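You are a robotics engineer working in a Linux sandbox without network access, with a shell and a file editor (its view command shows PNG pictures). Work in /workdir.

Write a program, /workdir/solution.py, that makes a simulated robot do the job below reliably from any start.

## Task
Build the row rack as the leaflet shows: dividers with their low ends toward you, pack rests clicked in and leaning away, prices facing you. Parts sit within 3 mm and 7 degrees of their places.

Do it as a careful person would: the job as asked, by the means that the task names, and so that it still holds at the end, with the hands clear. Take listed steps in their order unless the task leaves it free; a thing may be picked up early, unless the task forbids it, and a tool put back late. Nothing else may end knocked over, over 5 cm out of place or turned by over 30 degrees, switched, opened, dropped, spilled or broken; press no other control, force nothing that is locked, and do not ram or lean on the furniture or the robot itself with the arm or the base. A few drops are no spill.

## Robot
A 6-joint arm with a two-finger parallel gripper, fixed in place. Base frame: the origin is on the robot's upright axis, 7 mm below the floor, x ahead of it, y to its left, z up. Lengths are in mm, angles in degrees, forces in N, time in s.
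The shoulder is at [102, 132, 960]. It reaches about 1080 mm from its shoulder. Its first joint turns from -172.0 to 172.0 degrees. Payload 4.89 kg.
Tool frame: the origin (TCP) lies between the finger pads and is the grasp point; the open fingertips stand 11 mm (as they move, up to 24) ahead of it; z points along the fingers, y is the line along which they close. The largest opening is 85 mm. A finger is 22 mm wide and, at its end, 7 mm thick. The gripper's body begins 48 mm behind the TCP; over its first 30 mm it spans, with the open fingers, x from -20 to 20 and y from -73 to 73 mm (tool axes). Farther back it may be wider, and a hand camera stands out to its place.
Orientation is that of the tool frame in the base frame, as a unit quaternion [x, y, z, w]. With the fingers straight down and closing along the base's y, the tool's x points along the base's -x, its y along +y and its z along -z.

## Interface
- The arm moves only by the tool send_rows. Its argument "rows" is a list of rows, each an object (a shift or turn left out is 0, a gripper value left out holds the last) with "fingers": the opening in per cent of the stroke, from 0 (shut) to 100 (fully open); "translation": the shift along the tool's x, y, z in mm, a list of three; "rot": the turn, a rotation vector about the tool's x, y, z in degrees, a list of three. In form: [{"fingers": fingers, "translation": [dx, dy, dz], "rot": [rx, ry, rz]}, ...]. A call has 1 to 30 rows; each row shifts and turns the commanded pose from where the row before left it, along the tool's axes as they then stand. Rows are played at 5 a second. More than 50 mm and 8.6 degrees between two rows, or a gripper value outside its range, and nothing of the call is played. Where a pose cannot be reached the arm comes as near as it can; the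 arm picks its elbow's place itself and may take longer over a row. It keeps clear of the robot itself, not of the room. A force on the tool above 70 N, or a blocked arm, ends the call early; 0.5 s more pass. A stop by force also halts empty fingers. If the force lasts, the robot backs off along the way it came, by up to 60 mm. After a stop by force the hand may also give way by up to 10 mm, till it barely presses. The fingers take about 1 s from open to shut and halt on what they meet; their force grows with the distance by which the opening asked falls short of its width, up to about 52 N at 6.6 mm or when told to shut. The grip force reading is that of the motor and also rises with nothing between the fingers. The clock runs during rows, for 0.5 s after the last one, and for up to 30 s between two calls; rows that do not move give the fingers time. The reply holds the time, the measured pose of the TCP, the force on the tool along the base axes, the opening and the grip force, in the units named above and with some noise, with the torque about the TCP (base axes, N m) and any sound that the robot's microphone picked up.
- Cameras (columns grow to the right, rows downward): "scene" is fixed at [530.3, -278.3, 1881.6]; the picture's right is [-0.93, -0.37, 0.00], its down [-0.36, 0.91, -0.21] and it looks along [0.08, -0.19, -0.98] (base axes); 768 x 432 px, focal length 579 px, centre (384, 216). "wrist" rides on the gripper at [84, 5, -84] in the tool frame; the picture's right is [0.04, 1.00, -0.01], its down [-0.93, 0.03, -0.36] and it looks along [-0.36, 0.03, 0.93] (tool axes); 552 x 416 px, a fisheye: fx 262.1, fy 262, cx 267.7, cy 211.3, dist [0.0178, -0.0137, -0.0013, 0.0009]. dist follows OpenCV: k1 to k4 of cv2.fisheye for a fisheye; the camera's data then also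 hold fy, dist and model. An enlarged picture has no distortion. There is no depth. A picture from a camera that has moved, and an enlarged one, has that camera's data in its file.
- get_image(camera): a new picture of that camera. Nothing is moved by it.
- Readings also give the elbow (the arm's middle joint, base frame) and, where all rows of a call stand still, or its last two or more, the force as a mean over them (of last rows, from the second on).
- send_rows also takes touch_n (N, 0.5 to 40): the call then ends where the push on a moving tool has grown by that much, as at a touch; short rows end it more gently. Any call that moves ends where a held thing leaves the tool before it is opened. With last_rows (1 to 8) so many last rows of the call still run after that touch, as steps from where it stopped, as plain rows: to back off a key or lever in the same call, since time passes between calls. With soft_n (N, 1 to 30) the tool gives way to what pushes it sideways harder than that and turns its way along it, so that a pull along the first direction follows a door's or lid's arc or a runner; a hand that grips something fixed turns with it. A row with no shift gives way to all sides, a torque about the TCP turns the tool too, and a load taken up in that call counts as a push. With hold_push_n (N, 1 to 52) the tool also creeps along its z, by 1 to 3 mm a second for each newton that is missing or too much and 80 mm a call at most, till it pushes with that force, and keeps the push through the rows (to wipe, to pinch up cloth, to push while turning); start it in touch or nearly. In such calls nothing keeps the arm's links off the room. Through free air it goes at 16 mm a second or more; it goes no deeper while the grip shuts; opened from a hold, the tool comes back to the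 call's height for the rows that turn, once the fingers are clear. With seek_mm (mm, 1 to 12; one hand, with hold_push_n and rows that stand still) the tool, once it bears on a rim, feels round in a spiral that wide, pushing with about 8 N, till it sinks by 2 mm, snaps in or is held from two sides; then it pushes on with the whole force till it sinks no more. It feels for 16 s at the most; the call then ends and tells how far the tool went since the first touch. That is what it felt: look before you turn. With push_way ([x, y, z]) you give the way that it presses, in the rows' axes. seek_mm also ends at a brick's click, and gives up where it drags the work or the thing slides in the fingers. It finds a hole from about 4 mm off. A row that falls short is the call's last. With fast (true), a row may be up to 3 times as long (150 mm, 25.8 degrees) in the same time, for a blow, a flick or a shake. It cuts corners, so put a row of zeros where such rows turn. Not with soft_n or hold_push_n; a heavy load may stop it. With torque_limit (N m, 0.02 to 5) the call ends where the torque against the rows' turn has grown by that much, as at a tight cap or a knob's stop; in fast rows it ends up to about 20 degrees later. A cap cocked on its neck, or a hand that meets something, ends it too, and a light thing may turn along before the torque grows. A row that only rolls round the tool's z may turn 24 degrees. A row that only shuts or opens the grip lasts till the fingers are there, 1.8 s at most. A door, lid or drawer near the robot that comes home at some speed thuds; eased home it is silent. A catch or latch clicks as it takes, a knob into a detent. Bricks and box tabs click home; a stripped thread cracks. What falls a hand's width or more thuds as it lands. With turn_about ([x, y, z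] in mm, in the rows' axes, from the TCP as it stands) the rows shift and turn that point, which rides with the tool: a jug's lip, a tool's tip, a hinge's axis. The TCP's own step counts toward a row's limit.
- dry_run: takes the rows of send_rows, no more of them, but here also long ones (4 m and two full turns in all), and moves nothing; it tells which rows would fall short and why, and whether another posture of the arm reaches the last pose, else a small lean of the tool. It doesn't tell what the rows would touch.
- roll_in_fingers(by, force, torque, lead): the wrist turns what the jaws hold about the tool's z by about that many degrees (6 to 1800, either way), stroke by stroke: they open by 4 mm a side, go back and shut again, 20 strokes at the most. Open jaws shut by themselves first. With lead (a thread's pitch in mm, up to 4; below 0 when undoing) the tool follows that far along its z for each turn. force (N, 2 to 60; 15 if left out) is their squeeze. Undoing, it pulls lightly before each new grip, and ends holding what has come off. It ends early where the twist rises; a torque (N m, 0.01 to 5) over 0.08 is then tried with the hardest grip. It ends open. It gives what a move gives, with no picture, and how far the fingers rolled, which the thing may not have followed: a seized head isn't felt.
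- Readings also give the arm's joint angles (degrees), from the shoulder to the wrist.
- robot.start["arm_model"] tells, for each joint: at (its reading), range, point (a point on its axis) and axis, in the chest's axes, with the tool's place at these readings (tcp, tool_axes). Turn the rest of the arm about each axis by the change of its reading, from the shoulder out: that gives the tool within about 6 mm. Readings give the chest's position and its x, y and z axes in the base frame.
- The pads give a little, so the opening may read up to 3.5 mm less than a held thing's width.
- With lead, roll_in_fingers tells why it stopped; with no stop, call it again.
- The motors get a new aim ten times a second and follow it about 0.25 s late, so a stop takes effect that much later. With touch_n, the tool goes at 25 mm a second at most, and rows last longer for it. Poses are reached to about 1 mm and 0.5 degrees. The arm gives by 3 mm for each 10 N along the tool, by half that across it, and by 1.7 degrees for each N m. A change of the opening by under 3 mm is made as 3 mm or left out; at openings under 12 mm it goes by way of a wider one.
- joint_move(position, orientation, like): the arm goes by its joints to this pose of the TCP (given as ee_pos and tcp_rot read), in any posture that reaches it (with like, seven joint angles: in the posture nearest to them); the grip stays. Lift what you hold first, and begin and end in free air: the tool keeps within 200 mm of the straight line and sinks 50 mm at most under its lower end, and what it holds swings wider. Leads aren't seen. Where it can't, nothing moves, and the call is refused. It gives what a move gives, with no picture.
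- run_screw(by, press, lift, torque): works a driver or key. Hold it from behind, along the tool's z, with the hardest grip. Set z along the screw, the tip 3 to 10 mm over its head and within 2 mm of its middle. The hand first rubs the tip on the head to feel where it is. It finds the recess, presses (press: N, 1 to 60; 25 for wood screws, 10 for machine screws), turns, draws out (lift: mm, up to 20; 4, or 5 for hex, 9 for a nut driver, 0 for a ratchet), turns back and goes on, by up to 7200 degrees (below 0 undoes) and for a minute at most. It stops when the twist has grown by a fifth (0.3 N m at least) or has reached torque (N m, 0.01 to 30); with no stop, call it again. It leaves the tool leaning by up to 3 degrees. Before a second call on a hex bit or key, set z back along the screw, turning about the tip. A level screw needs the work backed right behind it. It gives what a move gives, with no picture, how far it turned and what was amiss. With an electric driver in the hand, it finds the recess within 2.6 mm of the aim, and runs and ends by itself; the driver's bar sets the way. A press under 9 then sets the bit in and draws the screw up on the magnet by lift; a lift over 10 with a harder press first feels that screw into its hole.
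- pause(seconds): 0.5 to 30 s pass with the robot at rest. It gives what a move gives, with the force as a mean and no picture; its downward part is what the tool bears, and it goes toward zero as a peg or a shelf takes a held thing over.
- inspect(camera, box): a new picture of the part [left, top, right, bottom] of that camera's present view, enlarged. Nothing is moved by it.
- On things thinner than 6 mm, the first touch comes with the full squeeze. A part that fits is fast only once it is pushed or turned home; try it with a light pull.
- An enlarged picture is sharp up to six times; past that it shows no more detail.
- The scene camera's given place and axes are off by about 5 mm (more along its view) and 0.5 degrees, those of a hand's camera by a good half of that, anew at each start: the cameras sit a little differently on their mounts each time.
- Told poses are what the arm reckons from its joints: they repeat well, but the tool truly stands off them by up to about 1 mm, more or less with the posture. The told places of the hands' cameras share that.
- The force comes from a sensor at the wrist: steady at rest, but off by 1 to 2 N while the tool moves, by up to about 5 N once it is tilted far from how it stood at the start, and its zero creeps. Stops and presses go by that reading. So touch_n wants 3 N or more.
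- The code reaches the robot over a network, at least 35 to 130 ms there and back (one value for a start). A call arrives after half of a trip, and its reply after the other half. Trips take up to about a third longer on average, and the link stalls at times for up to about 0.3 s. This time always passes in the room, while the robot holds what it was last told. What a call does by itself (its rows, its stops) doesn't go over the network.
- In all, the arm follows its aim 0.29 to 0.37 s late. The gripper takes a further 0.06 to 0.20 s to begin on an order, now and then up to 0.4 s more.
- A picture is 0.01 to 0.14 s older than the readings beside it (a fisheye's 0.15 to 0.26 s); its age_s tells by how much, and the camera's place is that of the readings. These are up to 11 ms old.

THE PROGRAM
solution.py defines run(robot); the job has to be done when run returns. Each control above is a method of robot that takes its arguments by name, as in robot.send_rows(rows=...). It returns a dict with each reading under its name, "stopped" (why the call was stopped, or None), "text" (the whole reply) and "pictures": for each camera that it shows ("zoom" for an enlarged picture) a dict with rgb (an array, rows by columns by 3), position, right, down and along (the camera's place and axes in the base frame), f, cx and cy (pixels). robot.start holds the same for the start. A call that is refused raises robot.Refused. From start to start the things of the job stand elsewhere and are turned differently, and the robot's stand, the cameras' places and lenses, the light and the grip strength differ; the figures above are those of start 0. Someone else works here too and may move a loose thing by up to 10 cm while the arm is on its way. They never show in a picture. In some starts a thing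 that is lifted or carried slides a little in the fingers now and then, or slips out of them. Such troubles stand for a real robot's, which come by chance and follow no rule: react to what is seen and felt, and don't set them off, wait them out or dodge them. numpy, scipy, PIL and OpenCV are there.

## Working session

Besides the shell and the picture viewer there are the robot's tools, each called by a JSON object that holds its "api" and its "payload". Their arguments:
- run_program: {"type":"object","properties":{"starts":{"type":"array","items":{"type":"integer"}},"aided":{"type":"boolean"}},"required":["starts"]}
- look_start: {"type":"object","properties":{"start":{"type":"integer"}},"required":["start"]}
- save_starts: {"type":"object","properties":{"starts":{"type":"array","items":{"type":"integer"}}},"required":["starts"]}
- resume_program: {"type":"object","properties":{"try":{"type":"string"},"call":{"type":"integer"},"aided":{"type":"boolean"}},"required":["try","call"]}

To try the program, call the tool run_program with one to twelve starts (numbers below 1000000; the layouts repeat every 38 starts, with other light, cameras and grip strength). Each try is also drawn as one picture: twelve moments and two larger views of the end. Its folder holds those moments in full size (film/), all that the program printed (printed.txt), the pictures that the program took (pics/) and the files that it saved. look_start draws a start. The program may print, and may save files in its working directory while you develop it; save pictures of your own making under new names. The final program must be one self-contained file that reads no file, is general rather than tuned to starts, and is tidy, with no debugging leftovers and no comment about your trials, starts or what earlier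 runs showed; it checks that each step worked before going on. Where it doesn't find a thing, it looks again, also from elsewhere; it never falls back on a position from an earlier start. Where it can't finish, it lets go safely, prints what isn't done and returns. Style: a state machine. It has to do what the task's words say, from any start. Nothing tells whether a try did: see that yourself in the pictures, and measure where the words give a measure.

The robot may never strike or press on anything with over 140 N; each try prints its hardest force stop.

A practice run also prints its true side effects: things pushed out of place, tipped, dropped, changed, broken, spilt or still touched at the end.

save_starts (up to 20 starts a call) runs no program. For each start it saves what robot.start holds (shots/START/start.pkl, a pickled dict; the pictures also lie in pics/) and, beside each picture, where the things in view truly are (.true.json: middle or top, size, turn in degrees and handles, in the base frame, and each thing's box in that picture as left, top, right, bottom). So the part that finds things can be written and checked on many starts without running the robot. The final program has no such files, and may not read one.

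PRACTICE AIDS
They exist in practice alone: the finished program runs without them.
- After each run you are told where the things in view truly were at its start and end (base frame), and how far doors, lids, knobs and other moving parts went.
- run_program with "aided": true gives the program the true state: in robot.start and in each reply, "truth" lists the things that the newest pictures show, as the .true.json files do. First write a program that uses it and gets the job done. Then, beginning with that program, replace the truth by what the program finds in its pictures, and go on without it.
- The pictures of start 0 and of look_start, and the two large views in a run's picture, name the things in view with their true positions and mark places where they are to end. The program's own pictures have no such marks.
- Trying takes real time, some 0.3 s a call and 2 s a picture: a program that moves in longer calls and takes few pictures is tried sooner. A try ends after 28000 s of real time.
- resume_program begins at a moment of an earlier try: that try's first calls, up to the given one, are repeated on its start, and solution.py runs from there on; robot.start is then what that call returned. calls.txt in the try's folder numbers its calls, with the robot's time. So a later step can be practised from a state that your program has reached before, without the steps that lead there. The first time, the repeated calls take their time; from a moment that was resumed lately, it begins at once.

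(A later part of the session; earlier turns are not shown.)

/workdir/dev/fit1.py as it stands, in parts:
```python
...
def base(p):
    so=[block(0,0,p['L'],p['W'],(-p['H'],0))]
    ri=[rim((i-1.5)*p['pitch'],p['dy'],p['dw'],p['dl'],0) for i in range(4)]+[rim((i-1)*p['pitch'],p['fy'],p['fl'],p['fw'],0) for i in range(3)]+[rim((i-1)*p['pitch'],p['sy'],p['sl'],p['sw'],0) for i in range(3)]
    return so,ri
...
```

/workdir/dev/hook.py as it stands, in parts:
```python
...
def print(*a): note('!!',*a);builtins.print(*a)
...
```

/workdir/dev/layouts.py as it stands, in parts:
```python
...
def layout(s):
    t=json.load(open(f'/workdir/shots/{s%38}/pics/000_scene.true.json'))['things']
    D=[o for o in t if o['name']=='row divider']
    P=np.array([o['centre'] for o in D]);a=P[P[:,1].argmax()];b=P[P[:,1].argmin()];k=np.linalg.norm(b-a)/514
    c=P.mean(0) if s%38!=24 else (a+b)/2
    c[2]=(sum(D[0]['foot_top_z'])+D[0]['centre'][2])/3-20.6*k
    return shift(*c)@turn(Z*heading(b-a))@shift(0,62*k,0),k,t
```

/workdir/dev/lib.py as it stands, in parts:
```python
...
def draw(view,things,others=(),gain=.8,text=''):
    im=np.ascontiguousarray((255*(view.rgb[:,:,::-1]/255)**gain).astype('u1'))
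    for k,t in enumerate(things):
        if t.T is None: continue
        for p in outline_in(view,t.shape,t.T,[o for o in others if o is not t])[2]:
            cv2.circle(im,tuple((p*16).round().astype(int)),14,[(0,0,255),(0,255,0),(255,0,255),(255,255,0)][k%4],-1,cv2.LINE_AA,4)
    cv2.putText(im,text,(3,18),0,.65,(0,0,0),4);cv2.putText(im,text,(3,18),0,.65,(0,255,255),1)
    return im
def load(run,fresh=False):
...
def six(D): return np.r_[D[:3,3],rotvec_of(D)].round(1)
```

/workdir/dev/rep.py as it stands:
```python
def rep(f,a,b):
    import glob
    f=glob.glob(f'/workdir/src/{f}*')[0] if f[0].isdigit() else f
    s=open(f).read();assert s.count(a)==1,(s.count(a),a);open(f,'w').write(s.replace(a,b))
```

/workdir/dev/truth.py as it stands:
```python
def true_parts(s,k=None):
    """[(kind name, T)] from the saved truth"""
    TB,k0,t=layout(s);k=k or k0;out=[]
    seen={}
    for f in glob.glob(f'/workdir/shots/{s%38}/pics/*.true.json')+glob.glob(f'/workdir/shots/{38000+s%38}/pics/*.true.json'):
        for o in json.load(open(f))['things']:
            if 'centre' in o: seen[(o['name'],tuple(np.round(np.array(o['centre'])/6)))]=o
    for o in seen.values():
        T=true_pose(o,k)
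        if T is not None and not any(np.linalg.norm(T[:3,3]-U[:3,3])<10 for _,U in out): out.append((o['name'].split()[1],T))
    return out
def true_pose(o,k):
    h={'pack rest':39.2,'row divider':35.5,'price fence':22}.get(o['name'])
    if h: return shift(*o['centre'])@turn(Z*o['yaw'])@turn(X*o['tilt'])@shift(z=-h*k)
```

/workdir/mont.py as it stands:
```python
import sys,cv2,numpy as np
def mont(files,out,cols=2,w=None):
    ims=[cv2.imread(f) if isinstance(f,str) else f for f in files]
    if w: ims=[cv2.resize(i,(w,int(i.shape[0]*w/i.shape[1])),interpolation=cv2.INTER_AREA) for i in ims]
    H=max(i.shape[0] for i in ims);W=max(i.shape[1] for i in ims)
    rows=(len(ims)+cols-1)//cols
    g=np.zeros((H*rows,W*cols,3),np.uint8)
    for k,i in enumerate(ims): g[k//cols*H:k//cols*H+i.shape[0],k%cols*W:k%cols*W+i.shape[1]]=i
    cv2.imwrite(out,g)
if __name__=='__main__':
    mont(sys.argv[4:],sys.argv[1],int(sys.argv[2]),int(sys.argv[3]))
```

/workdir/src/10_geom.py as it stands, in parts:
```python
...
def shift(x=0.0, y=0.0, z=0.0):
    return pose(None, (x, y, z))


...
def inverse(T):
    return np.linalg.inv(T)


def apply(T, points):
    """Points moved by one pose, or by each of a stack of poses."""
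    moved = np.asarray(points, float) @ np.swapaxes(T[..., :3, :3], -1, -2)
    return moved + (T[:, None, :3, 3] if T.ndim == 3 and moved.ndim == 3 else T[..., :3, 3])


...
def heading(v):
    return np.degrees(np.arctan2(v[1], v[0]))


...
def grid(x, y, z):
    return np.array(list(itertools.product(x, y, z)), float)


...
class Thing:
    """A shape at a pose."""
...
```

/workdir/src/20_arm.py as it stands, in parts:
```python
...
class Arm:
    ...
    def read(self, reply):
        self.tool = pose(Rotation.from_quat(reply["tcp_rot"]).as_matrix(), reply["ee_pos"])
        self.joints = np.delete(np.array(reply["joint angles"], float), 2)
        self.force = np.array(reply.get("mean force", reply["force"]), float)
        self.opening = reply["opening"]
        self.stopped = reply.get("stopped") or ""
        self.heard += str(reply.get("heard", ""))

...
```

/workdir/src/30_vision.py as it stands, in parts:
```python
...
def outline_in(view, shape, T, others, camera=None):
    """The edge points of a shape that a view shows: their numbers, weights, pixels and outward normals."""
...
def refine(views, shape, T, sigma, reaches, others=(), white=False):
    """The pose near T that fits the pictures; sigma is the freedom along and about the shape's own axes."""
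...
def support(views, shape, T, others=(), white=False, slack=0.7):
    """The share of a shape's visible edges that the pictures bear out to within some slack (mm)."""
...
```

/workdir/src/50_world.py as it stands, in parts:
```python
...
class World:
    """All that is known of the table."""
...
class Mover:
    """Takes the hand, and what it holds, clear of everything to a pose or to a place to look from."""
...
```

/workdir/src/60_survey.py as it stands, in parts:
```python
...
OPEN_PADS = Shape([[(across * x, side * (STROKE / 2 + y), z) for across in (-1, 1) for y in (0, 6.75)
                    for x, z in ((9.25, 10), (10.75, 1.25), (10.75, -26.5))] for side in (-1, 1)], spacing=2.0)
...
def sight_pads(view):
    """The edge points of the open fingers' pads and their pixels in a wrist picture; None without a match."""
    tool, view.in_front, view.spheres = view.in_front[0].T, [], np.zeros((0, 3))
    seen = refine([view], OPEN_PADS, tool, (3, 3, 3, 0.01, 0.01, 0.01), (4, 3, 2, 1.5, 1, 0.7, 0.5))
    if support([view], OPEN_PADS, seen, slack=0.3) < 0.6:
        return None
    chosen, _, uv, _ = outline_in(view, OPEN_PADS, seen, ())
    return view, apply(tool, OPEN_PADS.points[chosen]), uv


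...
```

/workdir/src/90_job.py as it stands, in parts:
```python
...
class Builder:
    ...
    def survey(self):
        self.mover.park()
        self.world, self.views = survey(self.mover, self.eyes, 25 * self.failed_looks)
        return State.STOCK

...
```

View /tmp/m.png

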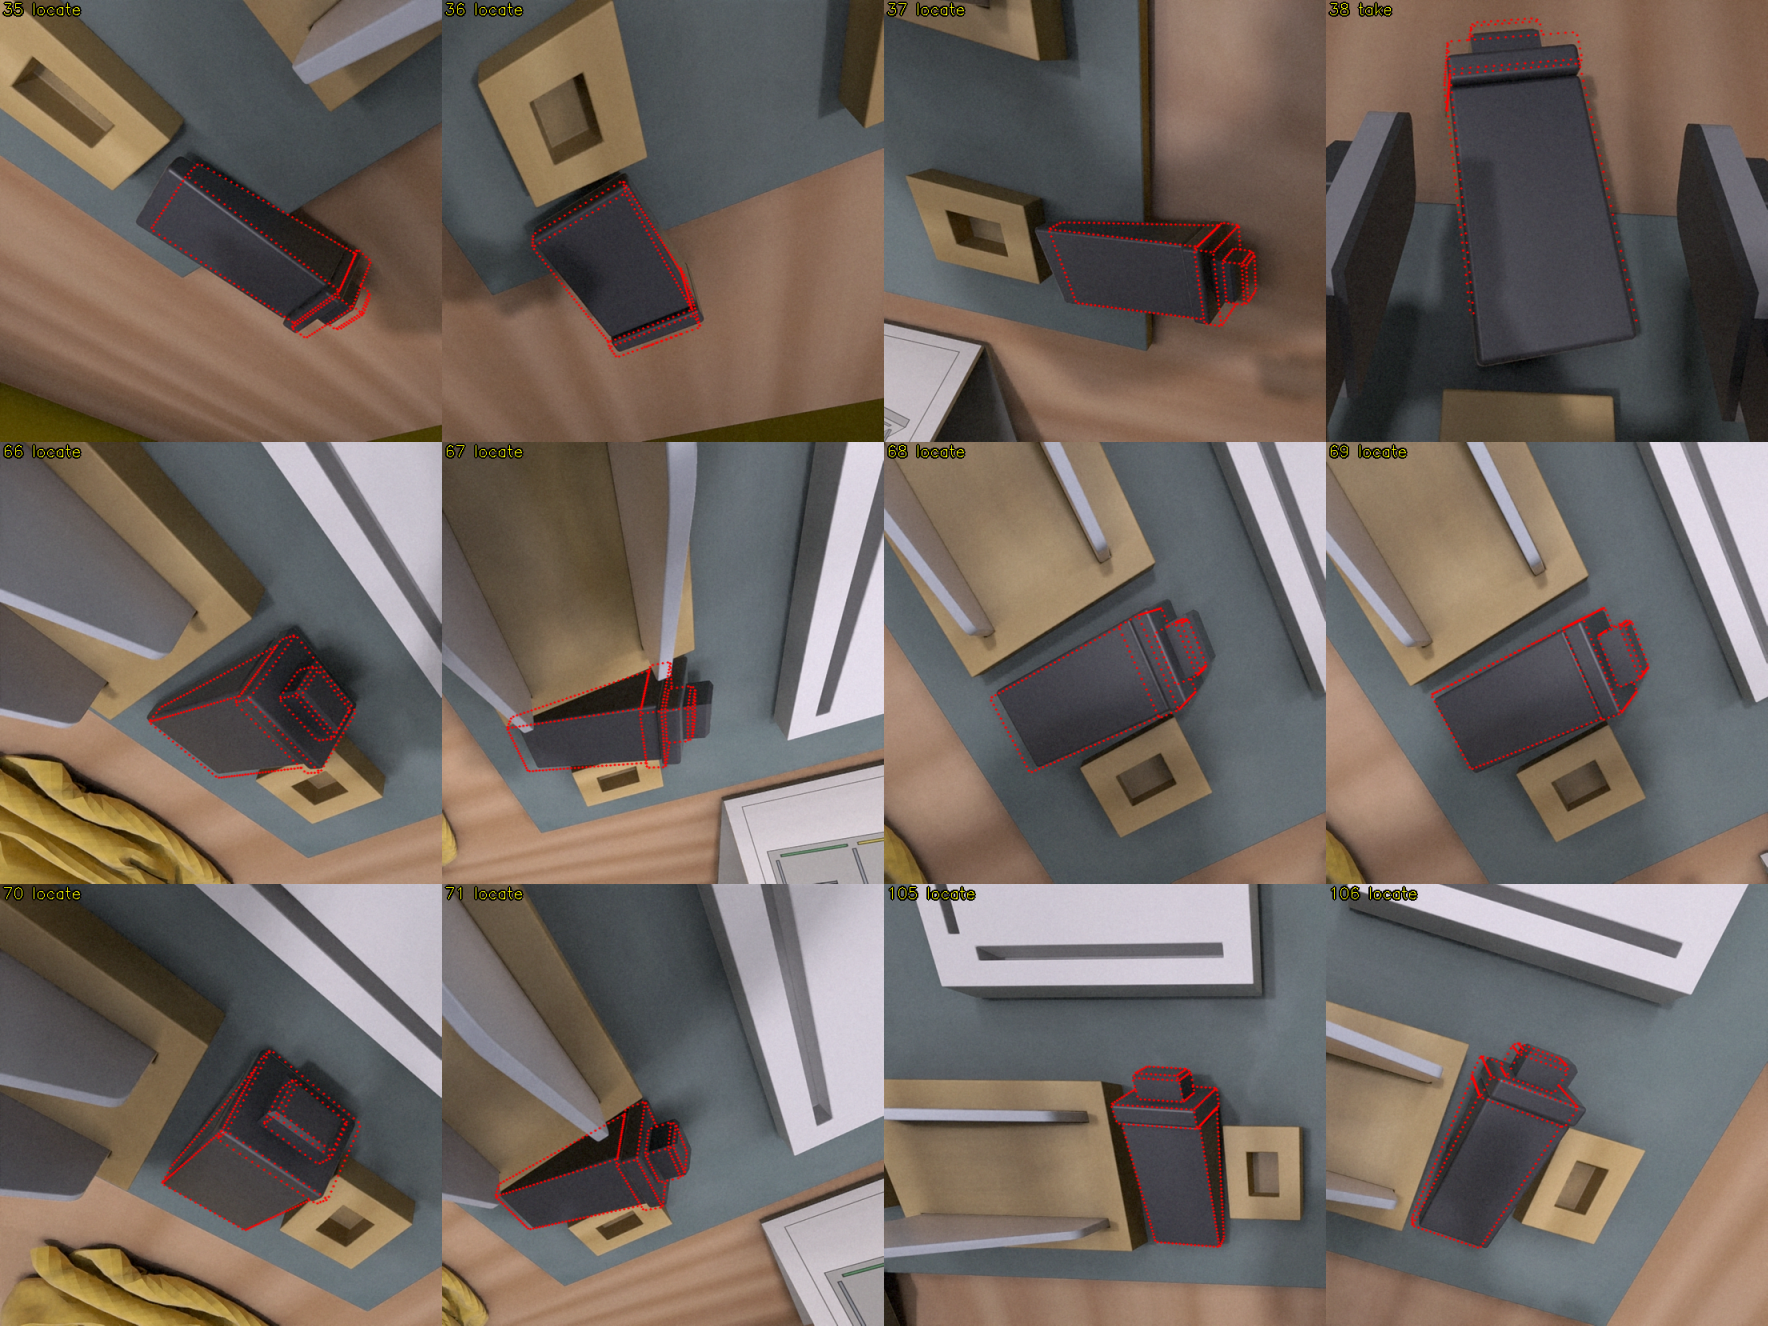

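```bash
cd /workdir && cat dev/layouts.py; ls runs/028*38015; ls shots | tr '\n' ' '; cat > /tmp/a.py <<'E'
exec(open('/workdir/dev/lib.py').read())
for d in sorted(glob.glob('runs/02[68]*/log.pkl')):
  L=load(d[5:-8])
  if 'base' not in L: continue
  s=L['s']
  if not os.path.exists(f'shots/{s}'): continue
  TB,k,t=layout(s)
  i=[i for i,e in enumerate(L['log']) if e['tag']=='stock'][0]
  b,bd=L['log'][i]['world'][:2]
  print(s,'%.4f %.4f'%(k,L['scale']),six(inverse(TB)@b),six(inverse(TB)@bd),L['mounts']['wrist'],L['mounts']['scene'],L['start']['pictures']['wrist']['f'],L['start']['pictures']['wrist']['rgb'].shape)
E
python /tmp/a.py
```

```text
exec(open('/workdir/src/10_geom.py').read())
import json,pickle
def layout(s):
    t=json.load(open(f'/workdir/shots/{s%38}/pics/000_scene.true.json'))['things']
    D=[o for o in t if o['name']=='row divider']
    P=np.array([o['centre'] for o in D]);a=P[P[:,1].argmax()];b=P[P[:,1].argmin()];k=np.linalg.norm(b-a)/514
    c=P.mean(0) if s%38!=24 else (a+b)/2
    c[2]=(sum(D[0]['foot_top_z'])+D[0]['centre'][2])/3-20.6*k
    return shift(*c)@turn(Z*heading(b-a))@shift(0,62*k,0),k,t
calls.txt
film
film.png
log.pkl
pics
printed.txt
solution.py
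trace.txt
0 1 10 1000 1001 1002 11 12 13 14 15 16 17 18 19 2 20 21 22 23 24 25 26 27 28 29 3 30 31 32 33 34 35 36 37 38 38000 38001 38002 38003 38004 38005 38006 38007 38008 38009 38010 38011 38012 38013 38014 38015 38016 38017 38018 38019 38020 38021 38022 38023 38025 38026 38027 38028 38029 38030 38031 38032 38033 38034 38035 38036 38037 4 42 45 5 6 7 8 9 38000 0.9875 0.9892 [-0.4 -0.  -1.5 -0.2  0.1  0.2] [-0.4 -0.1 -1.7 -0.1  0.1  0.2] [ 0.03  0.92 -3.15 -0.02  0.35 -0.09] [-2.11 -0.62 -3.78 -0.05  0.04  0.14] 279.1 (416, 552, 3)
38001 1.0232 1.0215 [-0.1  0.3 -0.4 -0.1  0.   0.4] [-0.2  0.3 -0.6 -0.  -0.   0.4] [ 2.26  0.53  0.18  0.06  0.33 -0.26] [3.58 2.22 4.87 0.03 0.03 0.04] 273.7 (416, 552, 3)
38003 1.0446 1.0422 [ 0.2 -0.5 -0.7 -0.2  0.  -0.1] [ 0.1 -0.6 -0.7 -0.   0.  -0.1] [-1.66 -1.82  0.21  0.01  0.23  0.04] [ 3.36 -4.16 -0.95 -0.38 -0.43  0.54] 296.0 (416, 552, 3)
38005 0.9770 0.9711 [-1.1 -0.  -1.1 -0.   0.1 -0.2] [-1.3 -0.1 -1.2 -0.   0.1 -0.2] [-0.21  1.39  0.24 -0.03 -0.11  0.05] [-1.28 -1.18 -3.33  0.25  0.01  0.39] 286.6 (416, 552, 3)
38006 0.9711 0.9650 [-0.9 -0.1  1.2 -0.   0.1  0.4] [-1.  -0.2  1.  -0.   0.1  0.4] [-0.63  0.1   3.84  0.11  0.12  0.16] [-3.15 -0.42 -0.07  0.08 -0.45 -0.75] 286.1 (416, 552, 3)
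42 1.0003 0.9983 [ 0.  -0.  -0.6 -0.1  0.  -0.3] [-0.1 -0.  -0.7 -0.1  0.  -0.3] [-2.37  1.63 -0.1   0.18 -0.03 -0.01] [-4.2  -3.58 -6.41 -0.25 -0.17  0.09] 270.2 (416, 552, 3)
38002 0.9705 0.9682 [ 0.5 -0.2 -1.8 -0.1 -0.1 -0.1] [ 0.6 -0.2 -2.  -0.2 -0.  -0.1] [ 2.12  2.05 -4.73  0.36 -0.37  0.11] [-2.23  1.83  9.11  0.18 -0.48  0.08] 281.1 (416, 552, 3)
38009 1.0340 1.0343 [-0.  -0.8 -2.3 -0.2 -0.1  0.3] [-0.1 -1.  -2.4 -0.1 -0.   0.3] [ 0.81 -2.    2.16 -0.07  0.3  -0.16] [ 4.05  2.64  5.98 -0.21  0.89 -0.38] 289.7 (416, 552, 3)
38012 1.0366 1.0339 [ 1.3  1.6 -0.7  0.  -0.1  0.2] [ 1.5  1.6 -0.7  0.1 -0.1  0.2] [-1.89  1.28 -0.13  0.33  0.32 -0.2 ] [-1.06  3.99 -2.56  0.04  0.04  0.03] 283.2 (416, 552, 3)
38014 1.0180 1.0135 [ 0.  -0.3 -0.6 -0.1  0.  -0.1] [-0.  -0.4 -0.6 -0.  -0.  -0.1] [ 0.08 -1.18  4.25  0.24  0.19  0.16] [ 1.95  4.36 -1.82 -0.4  -0.08 -0.12] 284.5 (416, 552, 3)
38015 1.0187 1.0346 [ 0.3 -0.4 -0.3 -0.2 -0.1  0.1] [ 0.1 -0.2 -0.8 -0.2 -0.1  0.1] [-0.53  3.45  1.22  0.17  0.05 -0.26] [ -0.24  -2.27 -21.16  -0.06   0.46   0.07] 300.6 (416, 552, 3)
38018 0.9912 0.9848 [-14.1   6.6  -0.5  -0.1  -0.    0.1] [-0.8 -0.5 -0.5 -0.  -0.  -0. ] [-1.37 -2.6   1.39 -0.03 -0.   -0.02] [-0.84  1.61  0.86  0.09 -0.22 -0.09] 269.8 (416, 552, 3)
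38021 0.9870 0.9822 [-0.6 -0.8 -1.2 -0.2 -0.2  0.4] [-0.5 -0.9 -1.3 -0.2 -0.2  0.4] [-2.15 -1.07 -4.01 -0.07  0.12  0.11] [ 4.09 -7.54  7.33 -0.25 -0.39 -0.33] 281.5 (416, 552, 3)
```

```bash
cd /workdir && cat dev/t_survey.py; cat > /tmp/a.py <<'E'
exec(open('/workdir/dev/lib.py').read())
for d in sorted(glob.glob('runs/02[68]*/log.pkl')):
  L=load(d[5:-8])
  if 'base' not in L: continue
  i=[i for i,e in enumerate(L['log']) if e['tag']=='stock'][0]
  b,bd=L['log'][i]['world'][:2]
  print(L['s'],[tuple(apply(inverse(bd),v.eye).round().astype(int).tolist())+(int(heading((inverse(bd)@v.camera)[:3,0])),) for v in L['tagged']('survey')[2::2]])
L=load('028_start38015');vs=L['tagged']('survey');w=World(L['log'][10]['world'][0],L['scale'])
mont([draw(v,[w.base]) for v in vs[1:]],'/tmp/m.png',3)
E
python /tmp/a.py
```

```text
exec(open('/workdir/dev/lib.py').read())
ims=[]
for run in sys.argv[1:]:
    L=load(run,True);vs=L['tagged']('survey');it=iter(vs);eyes=L['eyes'];eyes.whole_scene=lambda:next(it);eyes.zoom=lambda *a:next(it)
    m=Mover(L['arm'],eyes);m.look_at=lambda *a,**k:None;m.park=lambda:None;t0=time.time()
    try: survey(m,eyes)
    except Trouble as e: print(e)
    w=m.world;TB,k,t=layout(L['s'])
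    print(run,'k %.4f %.4f'%(w.scale,k),(inverse(TB)@w.base.T)[:3,3],rotvec_of(inverse(TB)@w.base.T),(inverse(TB)@w.board.T)[:3,3],np.array([support([v],w.base.shape,w.base.T,white=True) for v in vs[1:]]),'%.2f'%support(vs[1:],w.board.shape,w.board.T,[w.base]),'%.1f s'%(time.time()-t0))
    ims+=[cv2.resize(draw(v,[w.board,w.base],[w.base],text=run),None,fx=.7*552/v.size[0],fy=.7*552/v.size[0],interpolation=cv2.INTER_AREA) for v in vs[1:6]]
mont(ims,'/tmp/m.png',5)
38000 [(13, -158, 256, -173), (61, 13, 268, -83), (-21, -132, 218, 172), (-143, -14, 235, 96)]
38001 [(-4, -180, 288, -175), (74, -18, 261, -100), (1, -142, 207, -175), (-153, -1, 225, 94)]
38003 [(-29, -171, 310, -179), (51, -33, 266, -103), (-17, -127, 216, -179), (-138, 18, 233, 90)]
38005 [(-8, -159, 231, -177), (58, -27, 265, -101), (-44, -127, 213, 166), (-145, 10, 231, 91)]
38006 [(-4, -127, 224, 176), (44, -20, 264, -107), (-38, -113, 216, 162), (-130, 7, 234, 87)]
42 [(-8, -159, 264, 174), (61, -24, 266, -110), (-5, -137, 214, 174), (-147, 5, 231, 84)]
38002 [(29, -142, 259, 179), (39, 17, 270, -91), (-34, -183, 181, 165), (-125, -16, 247, 89)]
38009 [(-37, -181, 316, 174), (70, -33, 257, -110), (-29, -65, 238, 160), (-151, -28, 221, 99)]
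38012 [(4, -193, 305, 178), (74, -20, 263, -107), (-18, -71, 241, 162), (-159, -3, 225, 88)]
38014 [(3, -144, 287, -178), (50, -3, 271, -88), (-33, -117, 220, 166), (-130, 0, 234, 91)]
38015 [(-9, -151, 291, 179), (32, -19, 275, -89), (-59, -167, 186, 163), (-115, 14, 245, 89)]
38018 [(-25, -128, 259, 179), (27, -10, 266, -89), (-74, -163, 176, 163), (-135, 23, 240, 89)]
38021 [(-12, -177, 248, 177), (77, -26, 260, -106), (-45, -143, 208, 163), (-160, 7, 226, 88)]
```

View /tmp/m.png

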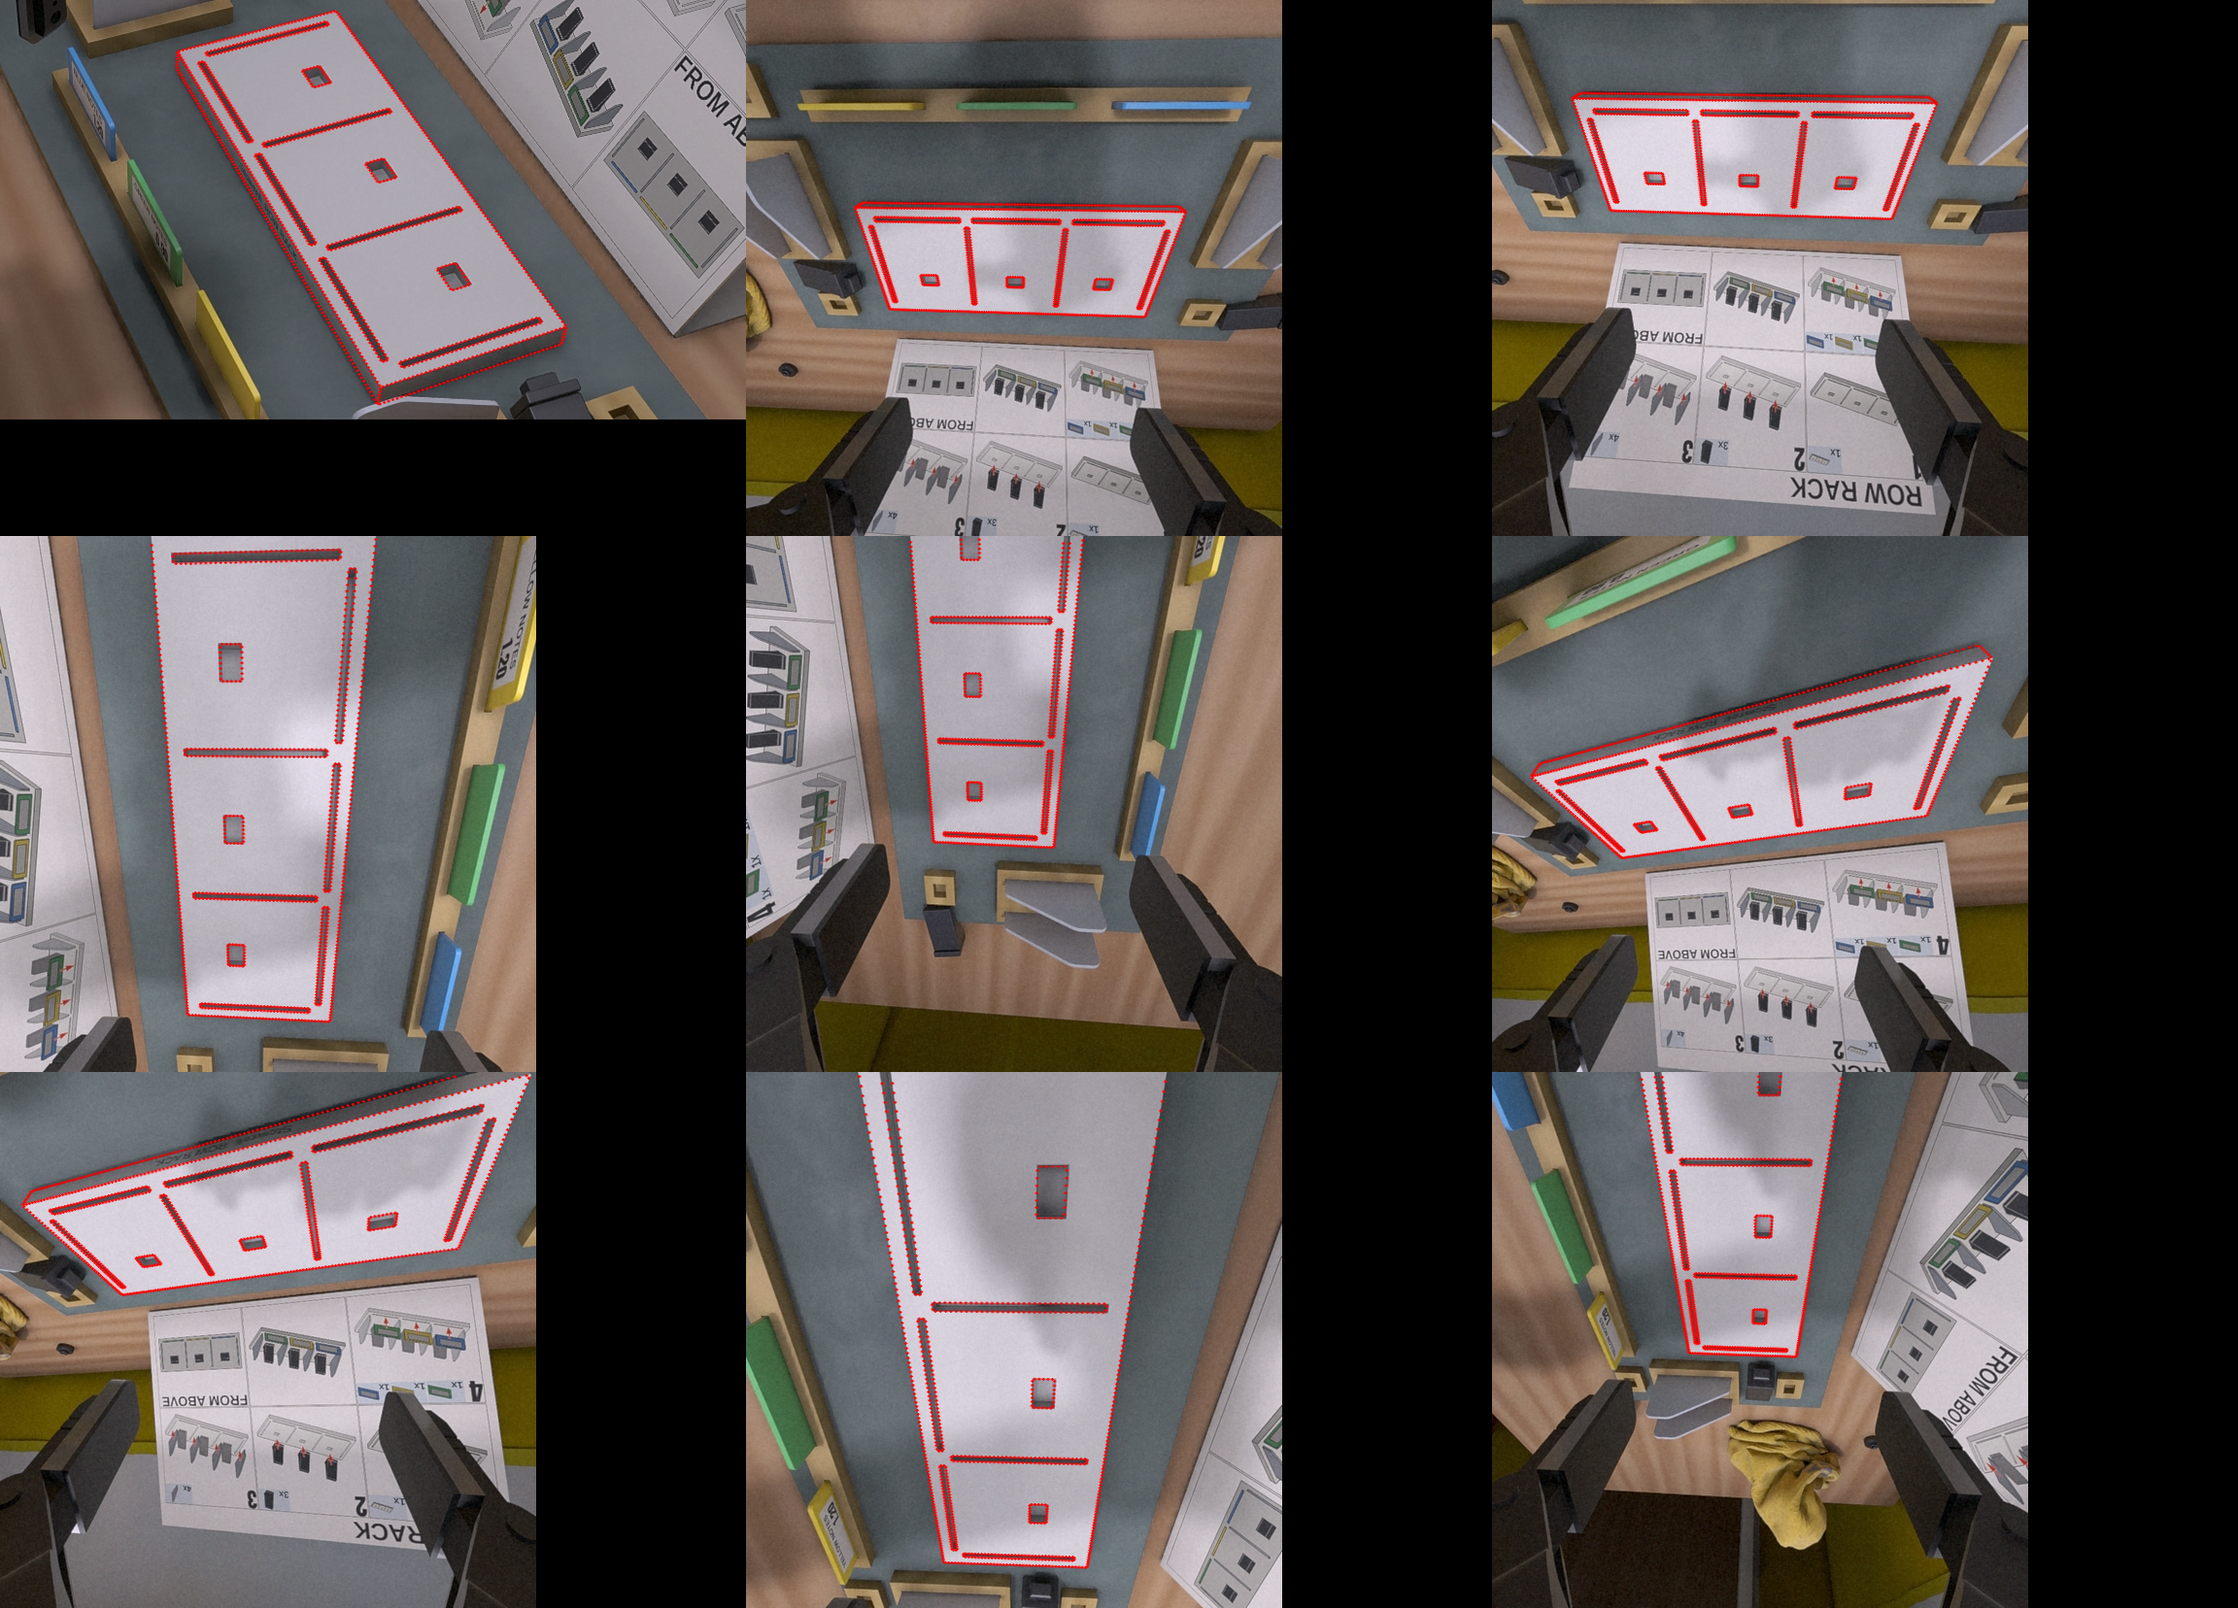

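```bash
cd /workdir && cat > /tmp/a.py <<'E'
exec(open('/workdir/dev/lib.py').read())
ims=[]
for d in sorted(glob.glob('runs/02[68]*/log.pkl')):
  L=load(d[5:-8],True)
  if 'base' not in L: continue
  out=[]
  for v in L['tagged']('survey')[3:10:2]:
    tool, v.in_front, v.spheres = v.in_front[0].T, [], np.zeros((0, 3))
    seen = refine([v], OPEN_PADS, tool, (3, 3, 3, 0.01, 0.01, 0.01), (4, 3, 2, 1.5, 1, 0.7, 0.5))
    out.append('%.2f %s'%(support([v], OPEN_PADS, seen, slack=0.3),six(inverse(tool)@seen)[:3]))
    if L['s']==38015: ims.append(draw(v,[Thing(OPEN_PADS,seen)],gain=.5)[280:])
  print(L['s'],*out)
mont([cv2.resize(i,None,fx=1.6,fy=1.6) for i in ims],'/tmp/m.png',2)
E
python /tmp/a.py
```

```text
38000 0.77 [-0.4 -0.7  2.9] 0.77 [-0.8 -0.9  2.9] 0.76 [-0.4 -0.7  3.4] 0.75 [-0.1 -0.6  3.1]
38001 0.46 [-3.5 -0.4  2.7] 0.49 [-3.6 -0.5  2.7] 0.47 [-3.4 -0.2  2.9] 0.44 [-3.7 -0.4  3.1]
38003 0.81 [-1.3  1.2 -0.9] 0.79 [-1.6  1.6 -1. ] 0.78 [-1.   1.4 -0.9] 0.78 [-1.4  1.6 -1. ]
38005 0.75 [1.4 0.3 0.7] 0.77 [1.3 0.5 0.6] 0.77 [1.6 0.5 0.3] 0.77 [1.5 0.2 0.4]
38006 0.75 [ 1.4  1.1 -3.4] 0.74 [ 1.4  0.4 -3.7] 0.69 [ 1.5  1.  -3.2] 0.73 [ 1.5  0.5 -3.8]
42 0.81 [1.  2.3 0.7] 0.76 [0.9 2.6 0.7] 0.78 [0.9 2.5 0.7] 0.78 [1.1 2.5 0.5]
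38002 0.69 [-0.3 -1.   4.5] 0.69 [-0.5 -1.1  4.5] 0.68 [-0.3 -1.   4.3] 0.74 [-0.3 -0.9  4.2]
38009 0.73 [-0.  -1.3 -3.2] 0.76 [ 0.  -1.5 -2.8] 0.77 [ 0.  -1.7 -3. ] 0.72 [-0.4 -1.6 -2.9]
38012 0.83 [0.6 1.  0.6] 0.80 [0.6 0.8 0.2] 0.83 [0.6 1.1 0. ] 0.80 [0.5 1.2 0.4]
38014 0.56 [ 0.7 -0.2 -0.1] 0.57 [ 0.4 -0.1  0.9] 0.60 [ 0.5 -0.2  1. ] 0.60 [ 0.5 -0.2  1.4]
38015 0.62 [3.1 0.2 0. ] 0.60 [3.3 0.1 0.2] 0.62 [3.3 0.4 0.2] 0.66 [3.3 0.2 0.1]
38018 0.85 [-1.9  1.5 -2.4] 0.82 [-1.7  1.5 -2.2] 0.84 [-2.1  1.5 -1.9] 0.86 [-1.9  1.6 -1.9]
38021 0.76 [-2.8  1.6  3. ] 0.74 [-2.6  2.   2.8] 0.77 [-3.   1.9  3.6] 0.75 [-3.4  1.8  3.3]
```

View /tmp/m.png

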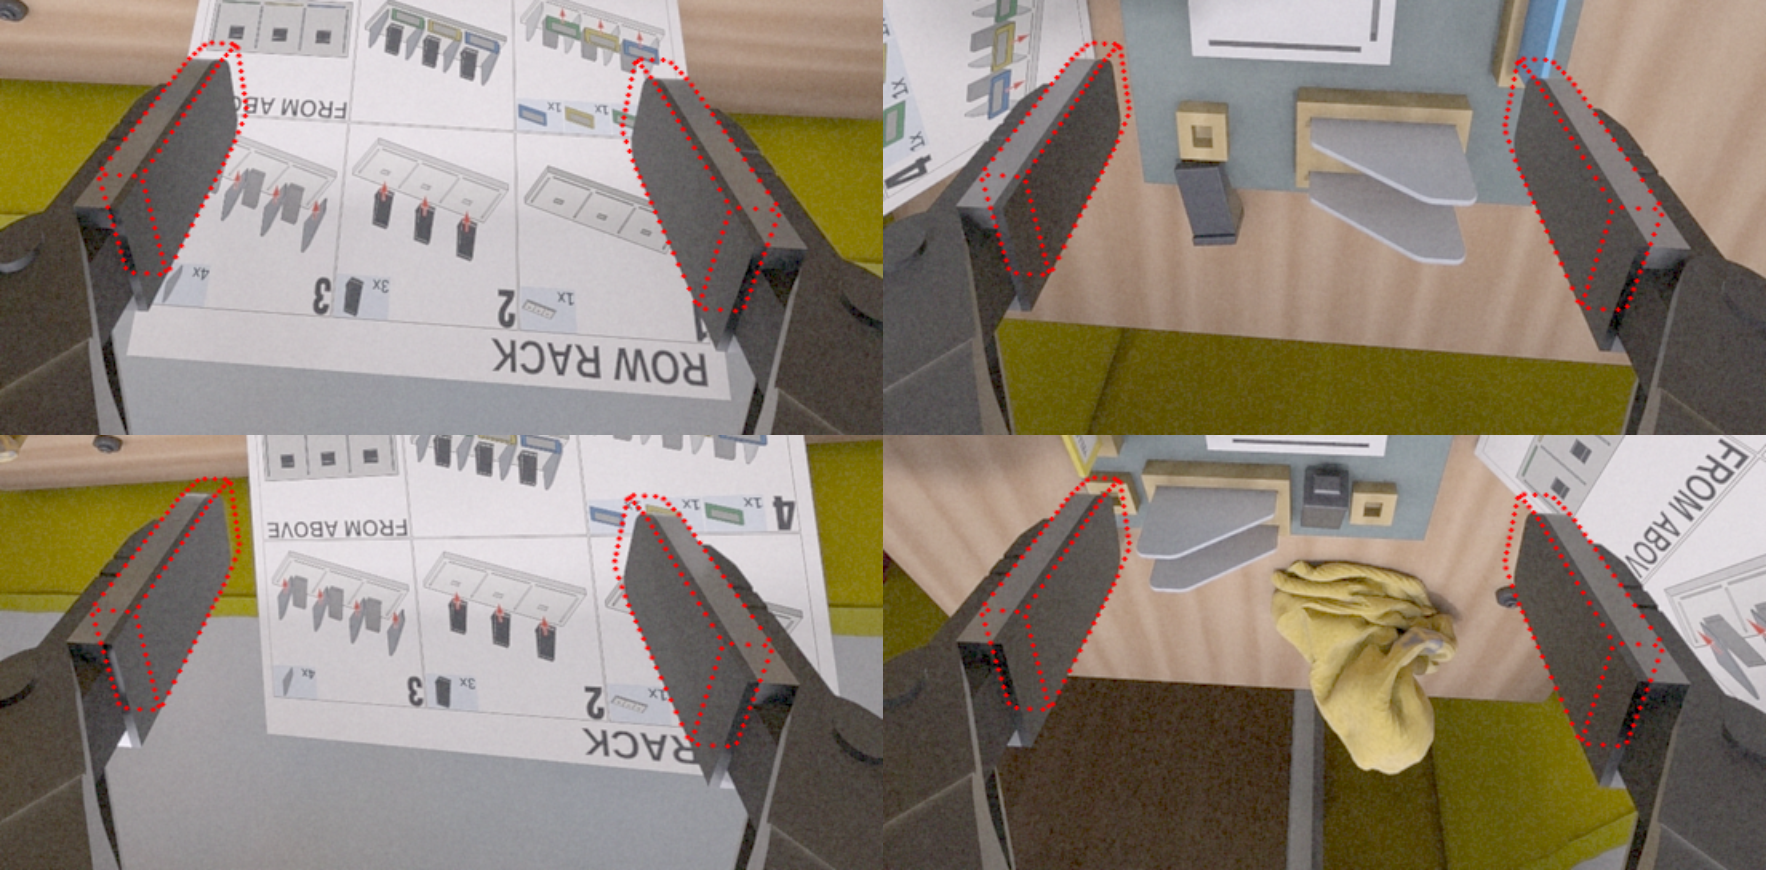

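```bash
cd /workdir && cat > /tmp/e.py <<'E'
exec(open('dev/rep.py').read())
rep('60','''    seen = refine([view], OPEN_PADS, tool, (3, 3, 3, 0.01, 0.01, 0.01), (4, 3, 2, 1.5, 1, 0.7, 0.5))
    if support([view], OPEN_PADS, seen, slack=0.3) < 0.6:
        return None
    chosen, _, uv, _ = outline_in(view, OPEN_PADS, seen, ())
''','''    fits = [refine([view], OPEN_PADS, tool @ shift(*off), (3, 3, 3, 0.01, 0.01, 0.01), (3, 2, 1.5, 1, 0.7, 0.5))
            for off in grid((-3, 3), [0], range(-9, 10, 3))]
    scores = [support([view], OPEN_PADS, T, slack=0.3) for T in fits]
    if max(scores) < 0.6:
        return None
    chosen, _, uv, _ = outline_in(view, OPEN_PADS, fits[np.argmax(scores)], ())
''')
E
python /tmp/e.py; cat > dev/t_survey.py <<'E'
exec(open('/workdir/dev/lib.py').read())
_sp=sight_pads;_su=support;SC=[]
def support(*a,**k):
    r=_su(*a,**k);SC.append(r);return r
for d in sorted(glob.glob('runs/%s*/log.pkl'%sys.argv[1])):
  for pads in (1,0):
    P=[]
    def sight_pads(v):
        if not pads: return None
        r=_sp(v);P.append(max(SC[-14:]));return r
    run=d[5:-8];L=load(run,True)
    if 'base' not in L: continue
    vs=L['tagged']('survey');it=iter(vs);eyes=L['eyes'];eyes.whole_scene=lambda:next(it);eyes.zoom=lambda *a:next(it)
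    m=Mover(L['arm'],eyes);m.look_at=lambda *a,**k:None;m.park=lambda:None;t0=time.time()
    try: survey(m,eyes,0)
    except Trouble as e: print(e)
    w=m.world;TB,k,t=layout(L['s'])
    print(run,'k %+.4f'%(w.scale-k),six(inverse(TB)@w.base.T),eyes.mounts['wrist'],eyes.mounts['scene'],np.array(P),'%.1f s'%(time.time()-t0),flush=True)
E
python dev/t_survey.py '02[68]'
```

```text
026_start38000 k +0.0015 [-0.4 -0.  -1.5 -0.2  0.1  0.2] [ 0.04  0.87 -3.06 -0.02  0.35 -0.09] [-2.11 -0.62 -3.46 -0.05  0.04  0.14] [0.78 0.77 0.77 0.76] 3.6 s
026_start38000 k +0.0002 [-0.4  0.  -2.  -0.1  0.1  0.1] [ 0.33  0.17 -2.41 -0.09  0.27 -0.05] [-2.51 -0.53 -1.56 -0.05  0.07  0.2 ] [] 2.8 s
026_start38001 k -0.0017 [-0.1  0.3 -0.4 -0.1  0.   0.4] [ 2.26  0.53  0.19  0.07  0.33 -0.26] [3.58 2.22 4.89 0.03 0.03 0.04] [0.49 0.8  0.86 0.81] 3.2 s
026_start38001 k +0.0031 [-0.2  0.3 -0.  -0.1  0.   0.4] [ 2.36  1.16 -1.4   0.07  0.31 -0.22] [ 3.52  2.25 -0.61  0.03  0.03  0.09] [] 2.7 s
026_start38003 k -0.0031 [ 0.1 -0.5 -0.7 -0.1  0.   0. ] [-1.85 -1.88  0.31  0.    0.29 -0.04] [ 3.93 -4.17 -0.17 -0.37 -0.46  0.45] [0.81 0.77 0.8  0.79] 3.2 s
026_start38003 k +0.0002 [ 0.2 -0.5 -1.2 -0.2 -0.  -0. ] [-1.11 -2.22 -0.12 -0.04  0.16 -0.07] [ 3.27 -3.41 -3.18 -0.35 -0.41  0.47] [] 2.8 s
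026_start38005 k -0.0059 [-1.1 -0.  -1.1 -0.   0.1 -0.2] [-0.21  1.4   0.23 -0.03 -0.11  0.05] [-1.28 -1.17 -3.38  0.25  0.01  0.39] [0.75 0.79 0.78 0.77] 3.2 s
026_start38005 k -0.0046 [-1.1 -0.  -1.2 -0.   0.1 -0.3] [ 0.19  1.2  -0.05 -0.07 -0.21  0.09] [-1.7  -0.82 -4.73  0.26  0.03  0.46] [] 2.7 s
026_start38006 k -0.0062 [-0.9 -0.1  1.2 -0.   0.1  0.4] [-0.64  0.09  3.87  0.11  0.12  0.16] [-3.14 -0.43  0.06  0.08 -0.45 -0.75] [0.75 0.76 0.74 0.76] 3.8 s
026_start38006 k -0.0073 [-1.  -0.1  1.9 -0.   0.1 -0. ] [ 0.44  0.89  3.62  0.2  -0.17  0.41] [-4.13 -0.92  1.27  0.09 -0.42 -0.4 ] [] 3.2 s
026_start42 k -0.0021 [ 0.  -0.  -0.6 -0.1  0.  -0.3] [-2.37  1.62 -0.09  0.18 -0.03 -0.01] [-4.2  -3.58 -6.35 -0.25 -0.17  0.09] [0.8  0.76 0.79 0.8 ] 3.4 s
026_start42 k -0.0013 [ 0.  -0.  -0.6 -0.1  0.1 -0.3] [-2.55  1.59 -0.27  0.17 -0.    0.01] [-4.18 -3.21 -7.42 -0.24 -0.17  0.09] [] 2.8 s
028_start38002 k -0.0030 [ 0.5 -0.2 -1.8 -0.1 -0.1 -0.1] [ 2.1   1.94 -4.51  0.35 -0.37  0.11] [-2.25  1.81  9.94  0.18 -0.48  0.08] [0.7  0.7  0.75 0.76] 3.3 s
028_start38002 k -0.0030 [ 0.5 -0.2 -1.9 -0.1 -0.1 -0.1] [ 2.22  1.93 -4.5   0.35 -0.38  0.08] [-2.32  1.83 10.    0.18 -0.47  0.06] [] 2.8 s
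028_start38009 k +0.0001 [-0.  -0.8 -2.3 -0.2 -0.1  0.3] [ 0.81 -2.02  2.22 -0.07  0.3  -0.15] [ 4.03  2.64  6.22 -0.21  0.89 -0.38] [0.74 0.76 0.78 0.76] 3.5 s
028_start38009 k +0.0012 [-0.  -0.9 -2.4 -0.2 -0.1  0.3] [ 0.9  -2.59  1.93 -0.17  0.26 -0.09] [ 3.93  2.94  4.75 -0.21  0.9  -0.32] [] 2.7 s
028_start38012 k -0.0027 [ 1.3  1.6 -0.7  0.  -0.1  0.2] [-1.89  1.28 -0.11  0.33  0.32 -0.2 ] [-1.05  3.99 -2.46  0.04  0.04  0.03] [0.83 0.81 0.84 0.79] 3.2 s
028_start38012 k +0.0008 [ 1.3  1.6 -0.3  0.  -0.1  0.4] [-2.56  1.8  -1.32  0.34  0.47 -0.24] [-0.61  4.19 -7.78  0.04  0.03 -0.07] [] 2.3 s
028_start38014 k -0.0051 [ 0.  -0.3 -0.5 -0.1  0.   0.1] [-0.35 -1.13  4.36  0.25  0.31  0.03] [ 2.3   4.18 -1.25 -0.39 -0.08 -0.29] [0.78 0.76 0.81 0.82] 3.4 s
028_start38014 k +0.0002 [-0.  -0.3 -0.4 -0.1  0.  -0.1] [-0.03 -0.82  2.76  0.22  0.21  0.15] [ 2.15  4.75 -7.14 -0.4  -0.07 -0.14] [] 3.0 s
028_start38015 k -0.0027 [ 0.4 -0.4 -0.9 -0.2 -0.1  0.1] [-0.22  1.12  6.36  0.01  0.   -0.27] [ 0.6  -2.73 -1.81 -0.08  0.54  0.03] [0.84 0.78 0.78 0.83] 3.7 s
028_start38015 k -0.0064 [ 0.4 -0.4 -0.8 -0.2 -0.1  0.1] [-0.42  1.07  7.28  0.04  0.05 -0.32] [ 1.79 -2.92  1.73 -0.08  0.5  -0.02] [] 3.0 s
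028_start38018 k -0.0064 [-14.1   6.6  -0.5  -0.1  -0.    0.1] [-1.37 -2.61  1.39 -0.03 -0.   -0.02] [-0.84  1.62  0.82  0.09 -0.22 -0.09] [0.85 0.83 0.85 0.87] 3.5 s
028_start38018 k -0.0015 [-14.2   6.6  -0.3  -0.1  -0.    0.1] [-1.34 -1.8  -0.05  0.04 -0.   -0.05] [-0.79  1.61 -6.66  0.08 -0.21 -0.11] [] 3.0 s
028_start38021 k -0.0042 [-0.6 -0.8 -1.2 -0.2 -0.2  0.4] [-2.16 -0.96 -4.19 -0.06  0.12  0.11] [ 4.07 -7.54  6.75 -0.25 -0.4  -0.33] [0.78 0.78 0.77 0.75] 3.6 s
028_start38021 k -0.0060 [-0.7 -0.8 -1.  -0.2 -0.2  0.3] [-2.43 -0.77 -3.8  -0.02  0.16  0.18] [ 4.17 -7.08  8.39 -0.21 -0.39 -0.29] [] 3.0 s
```

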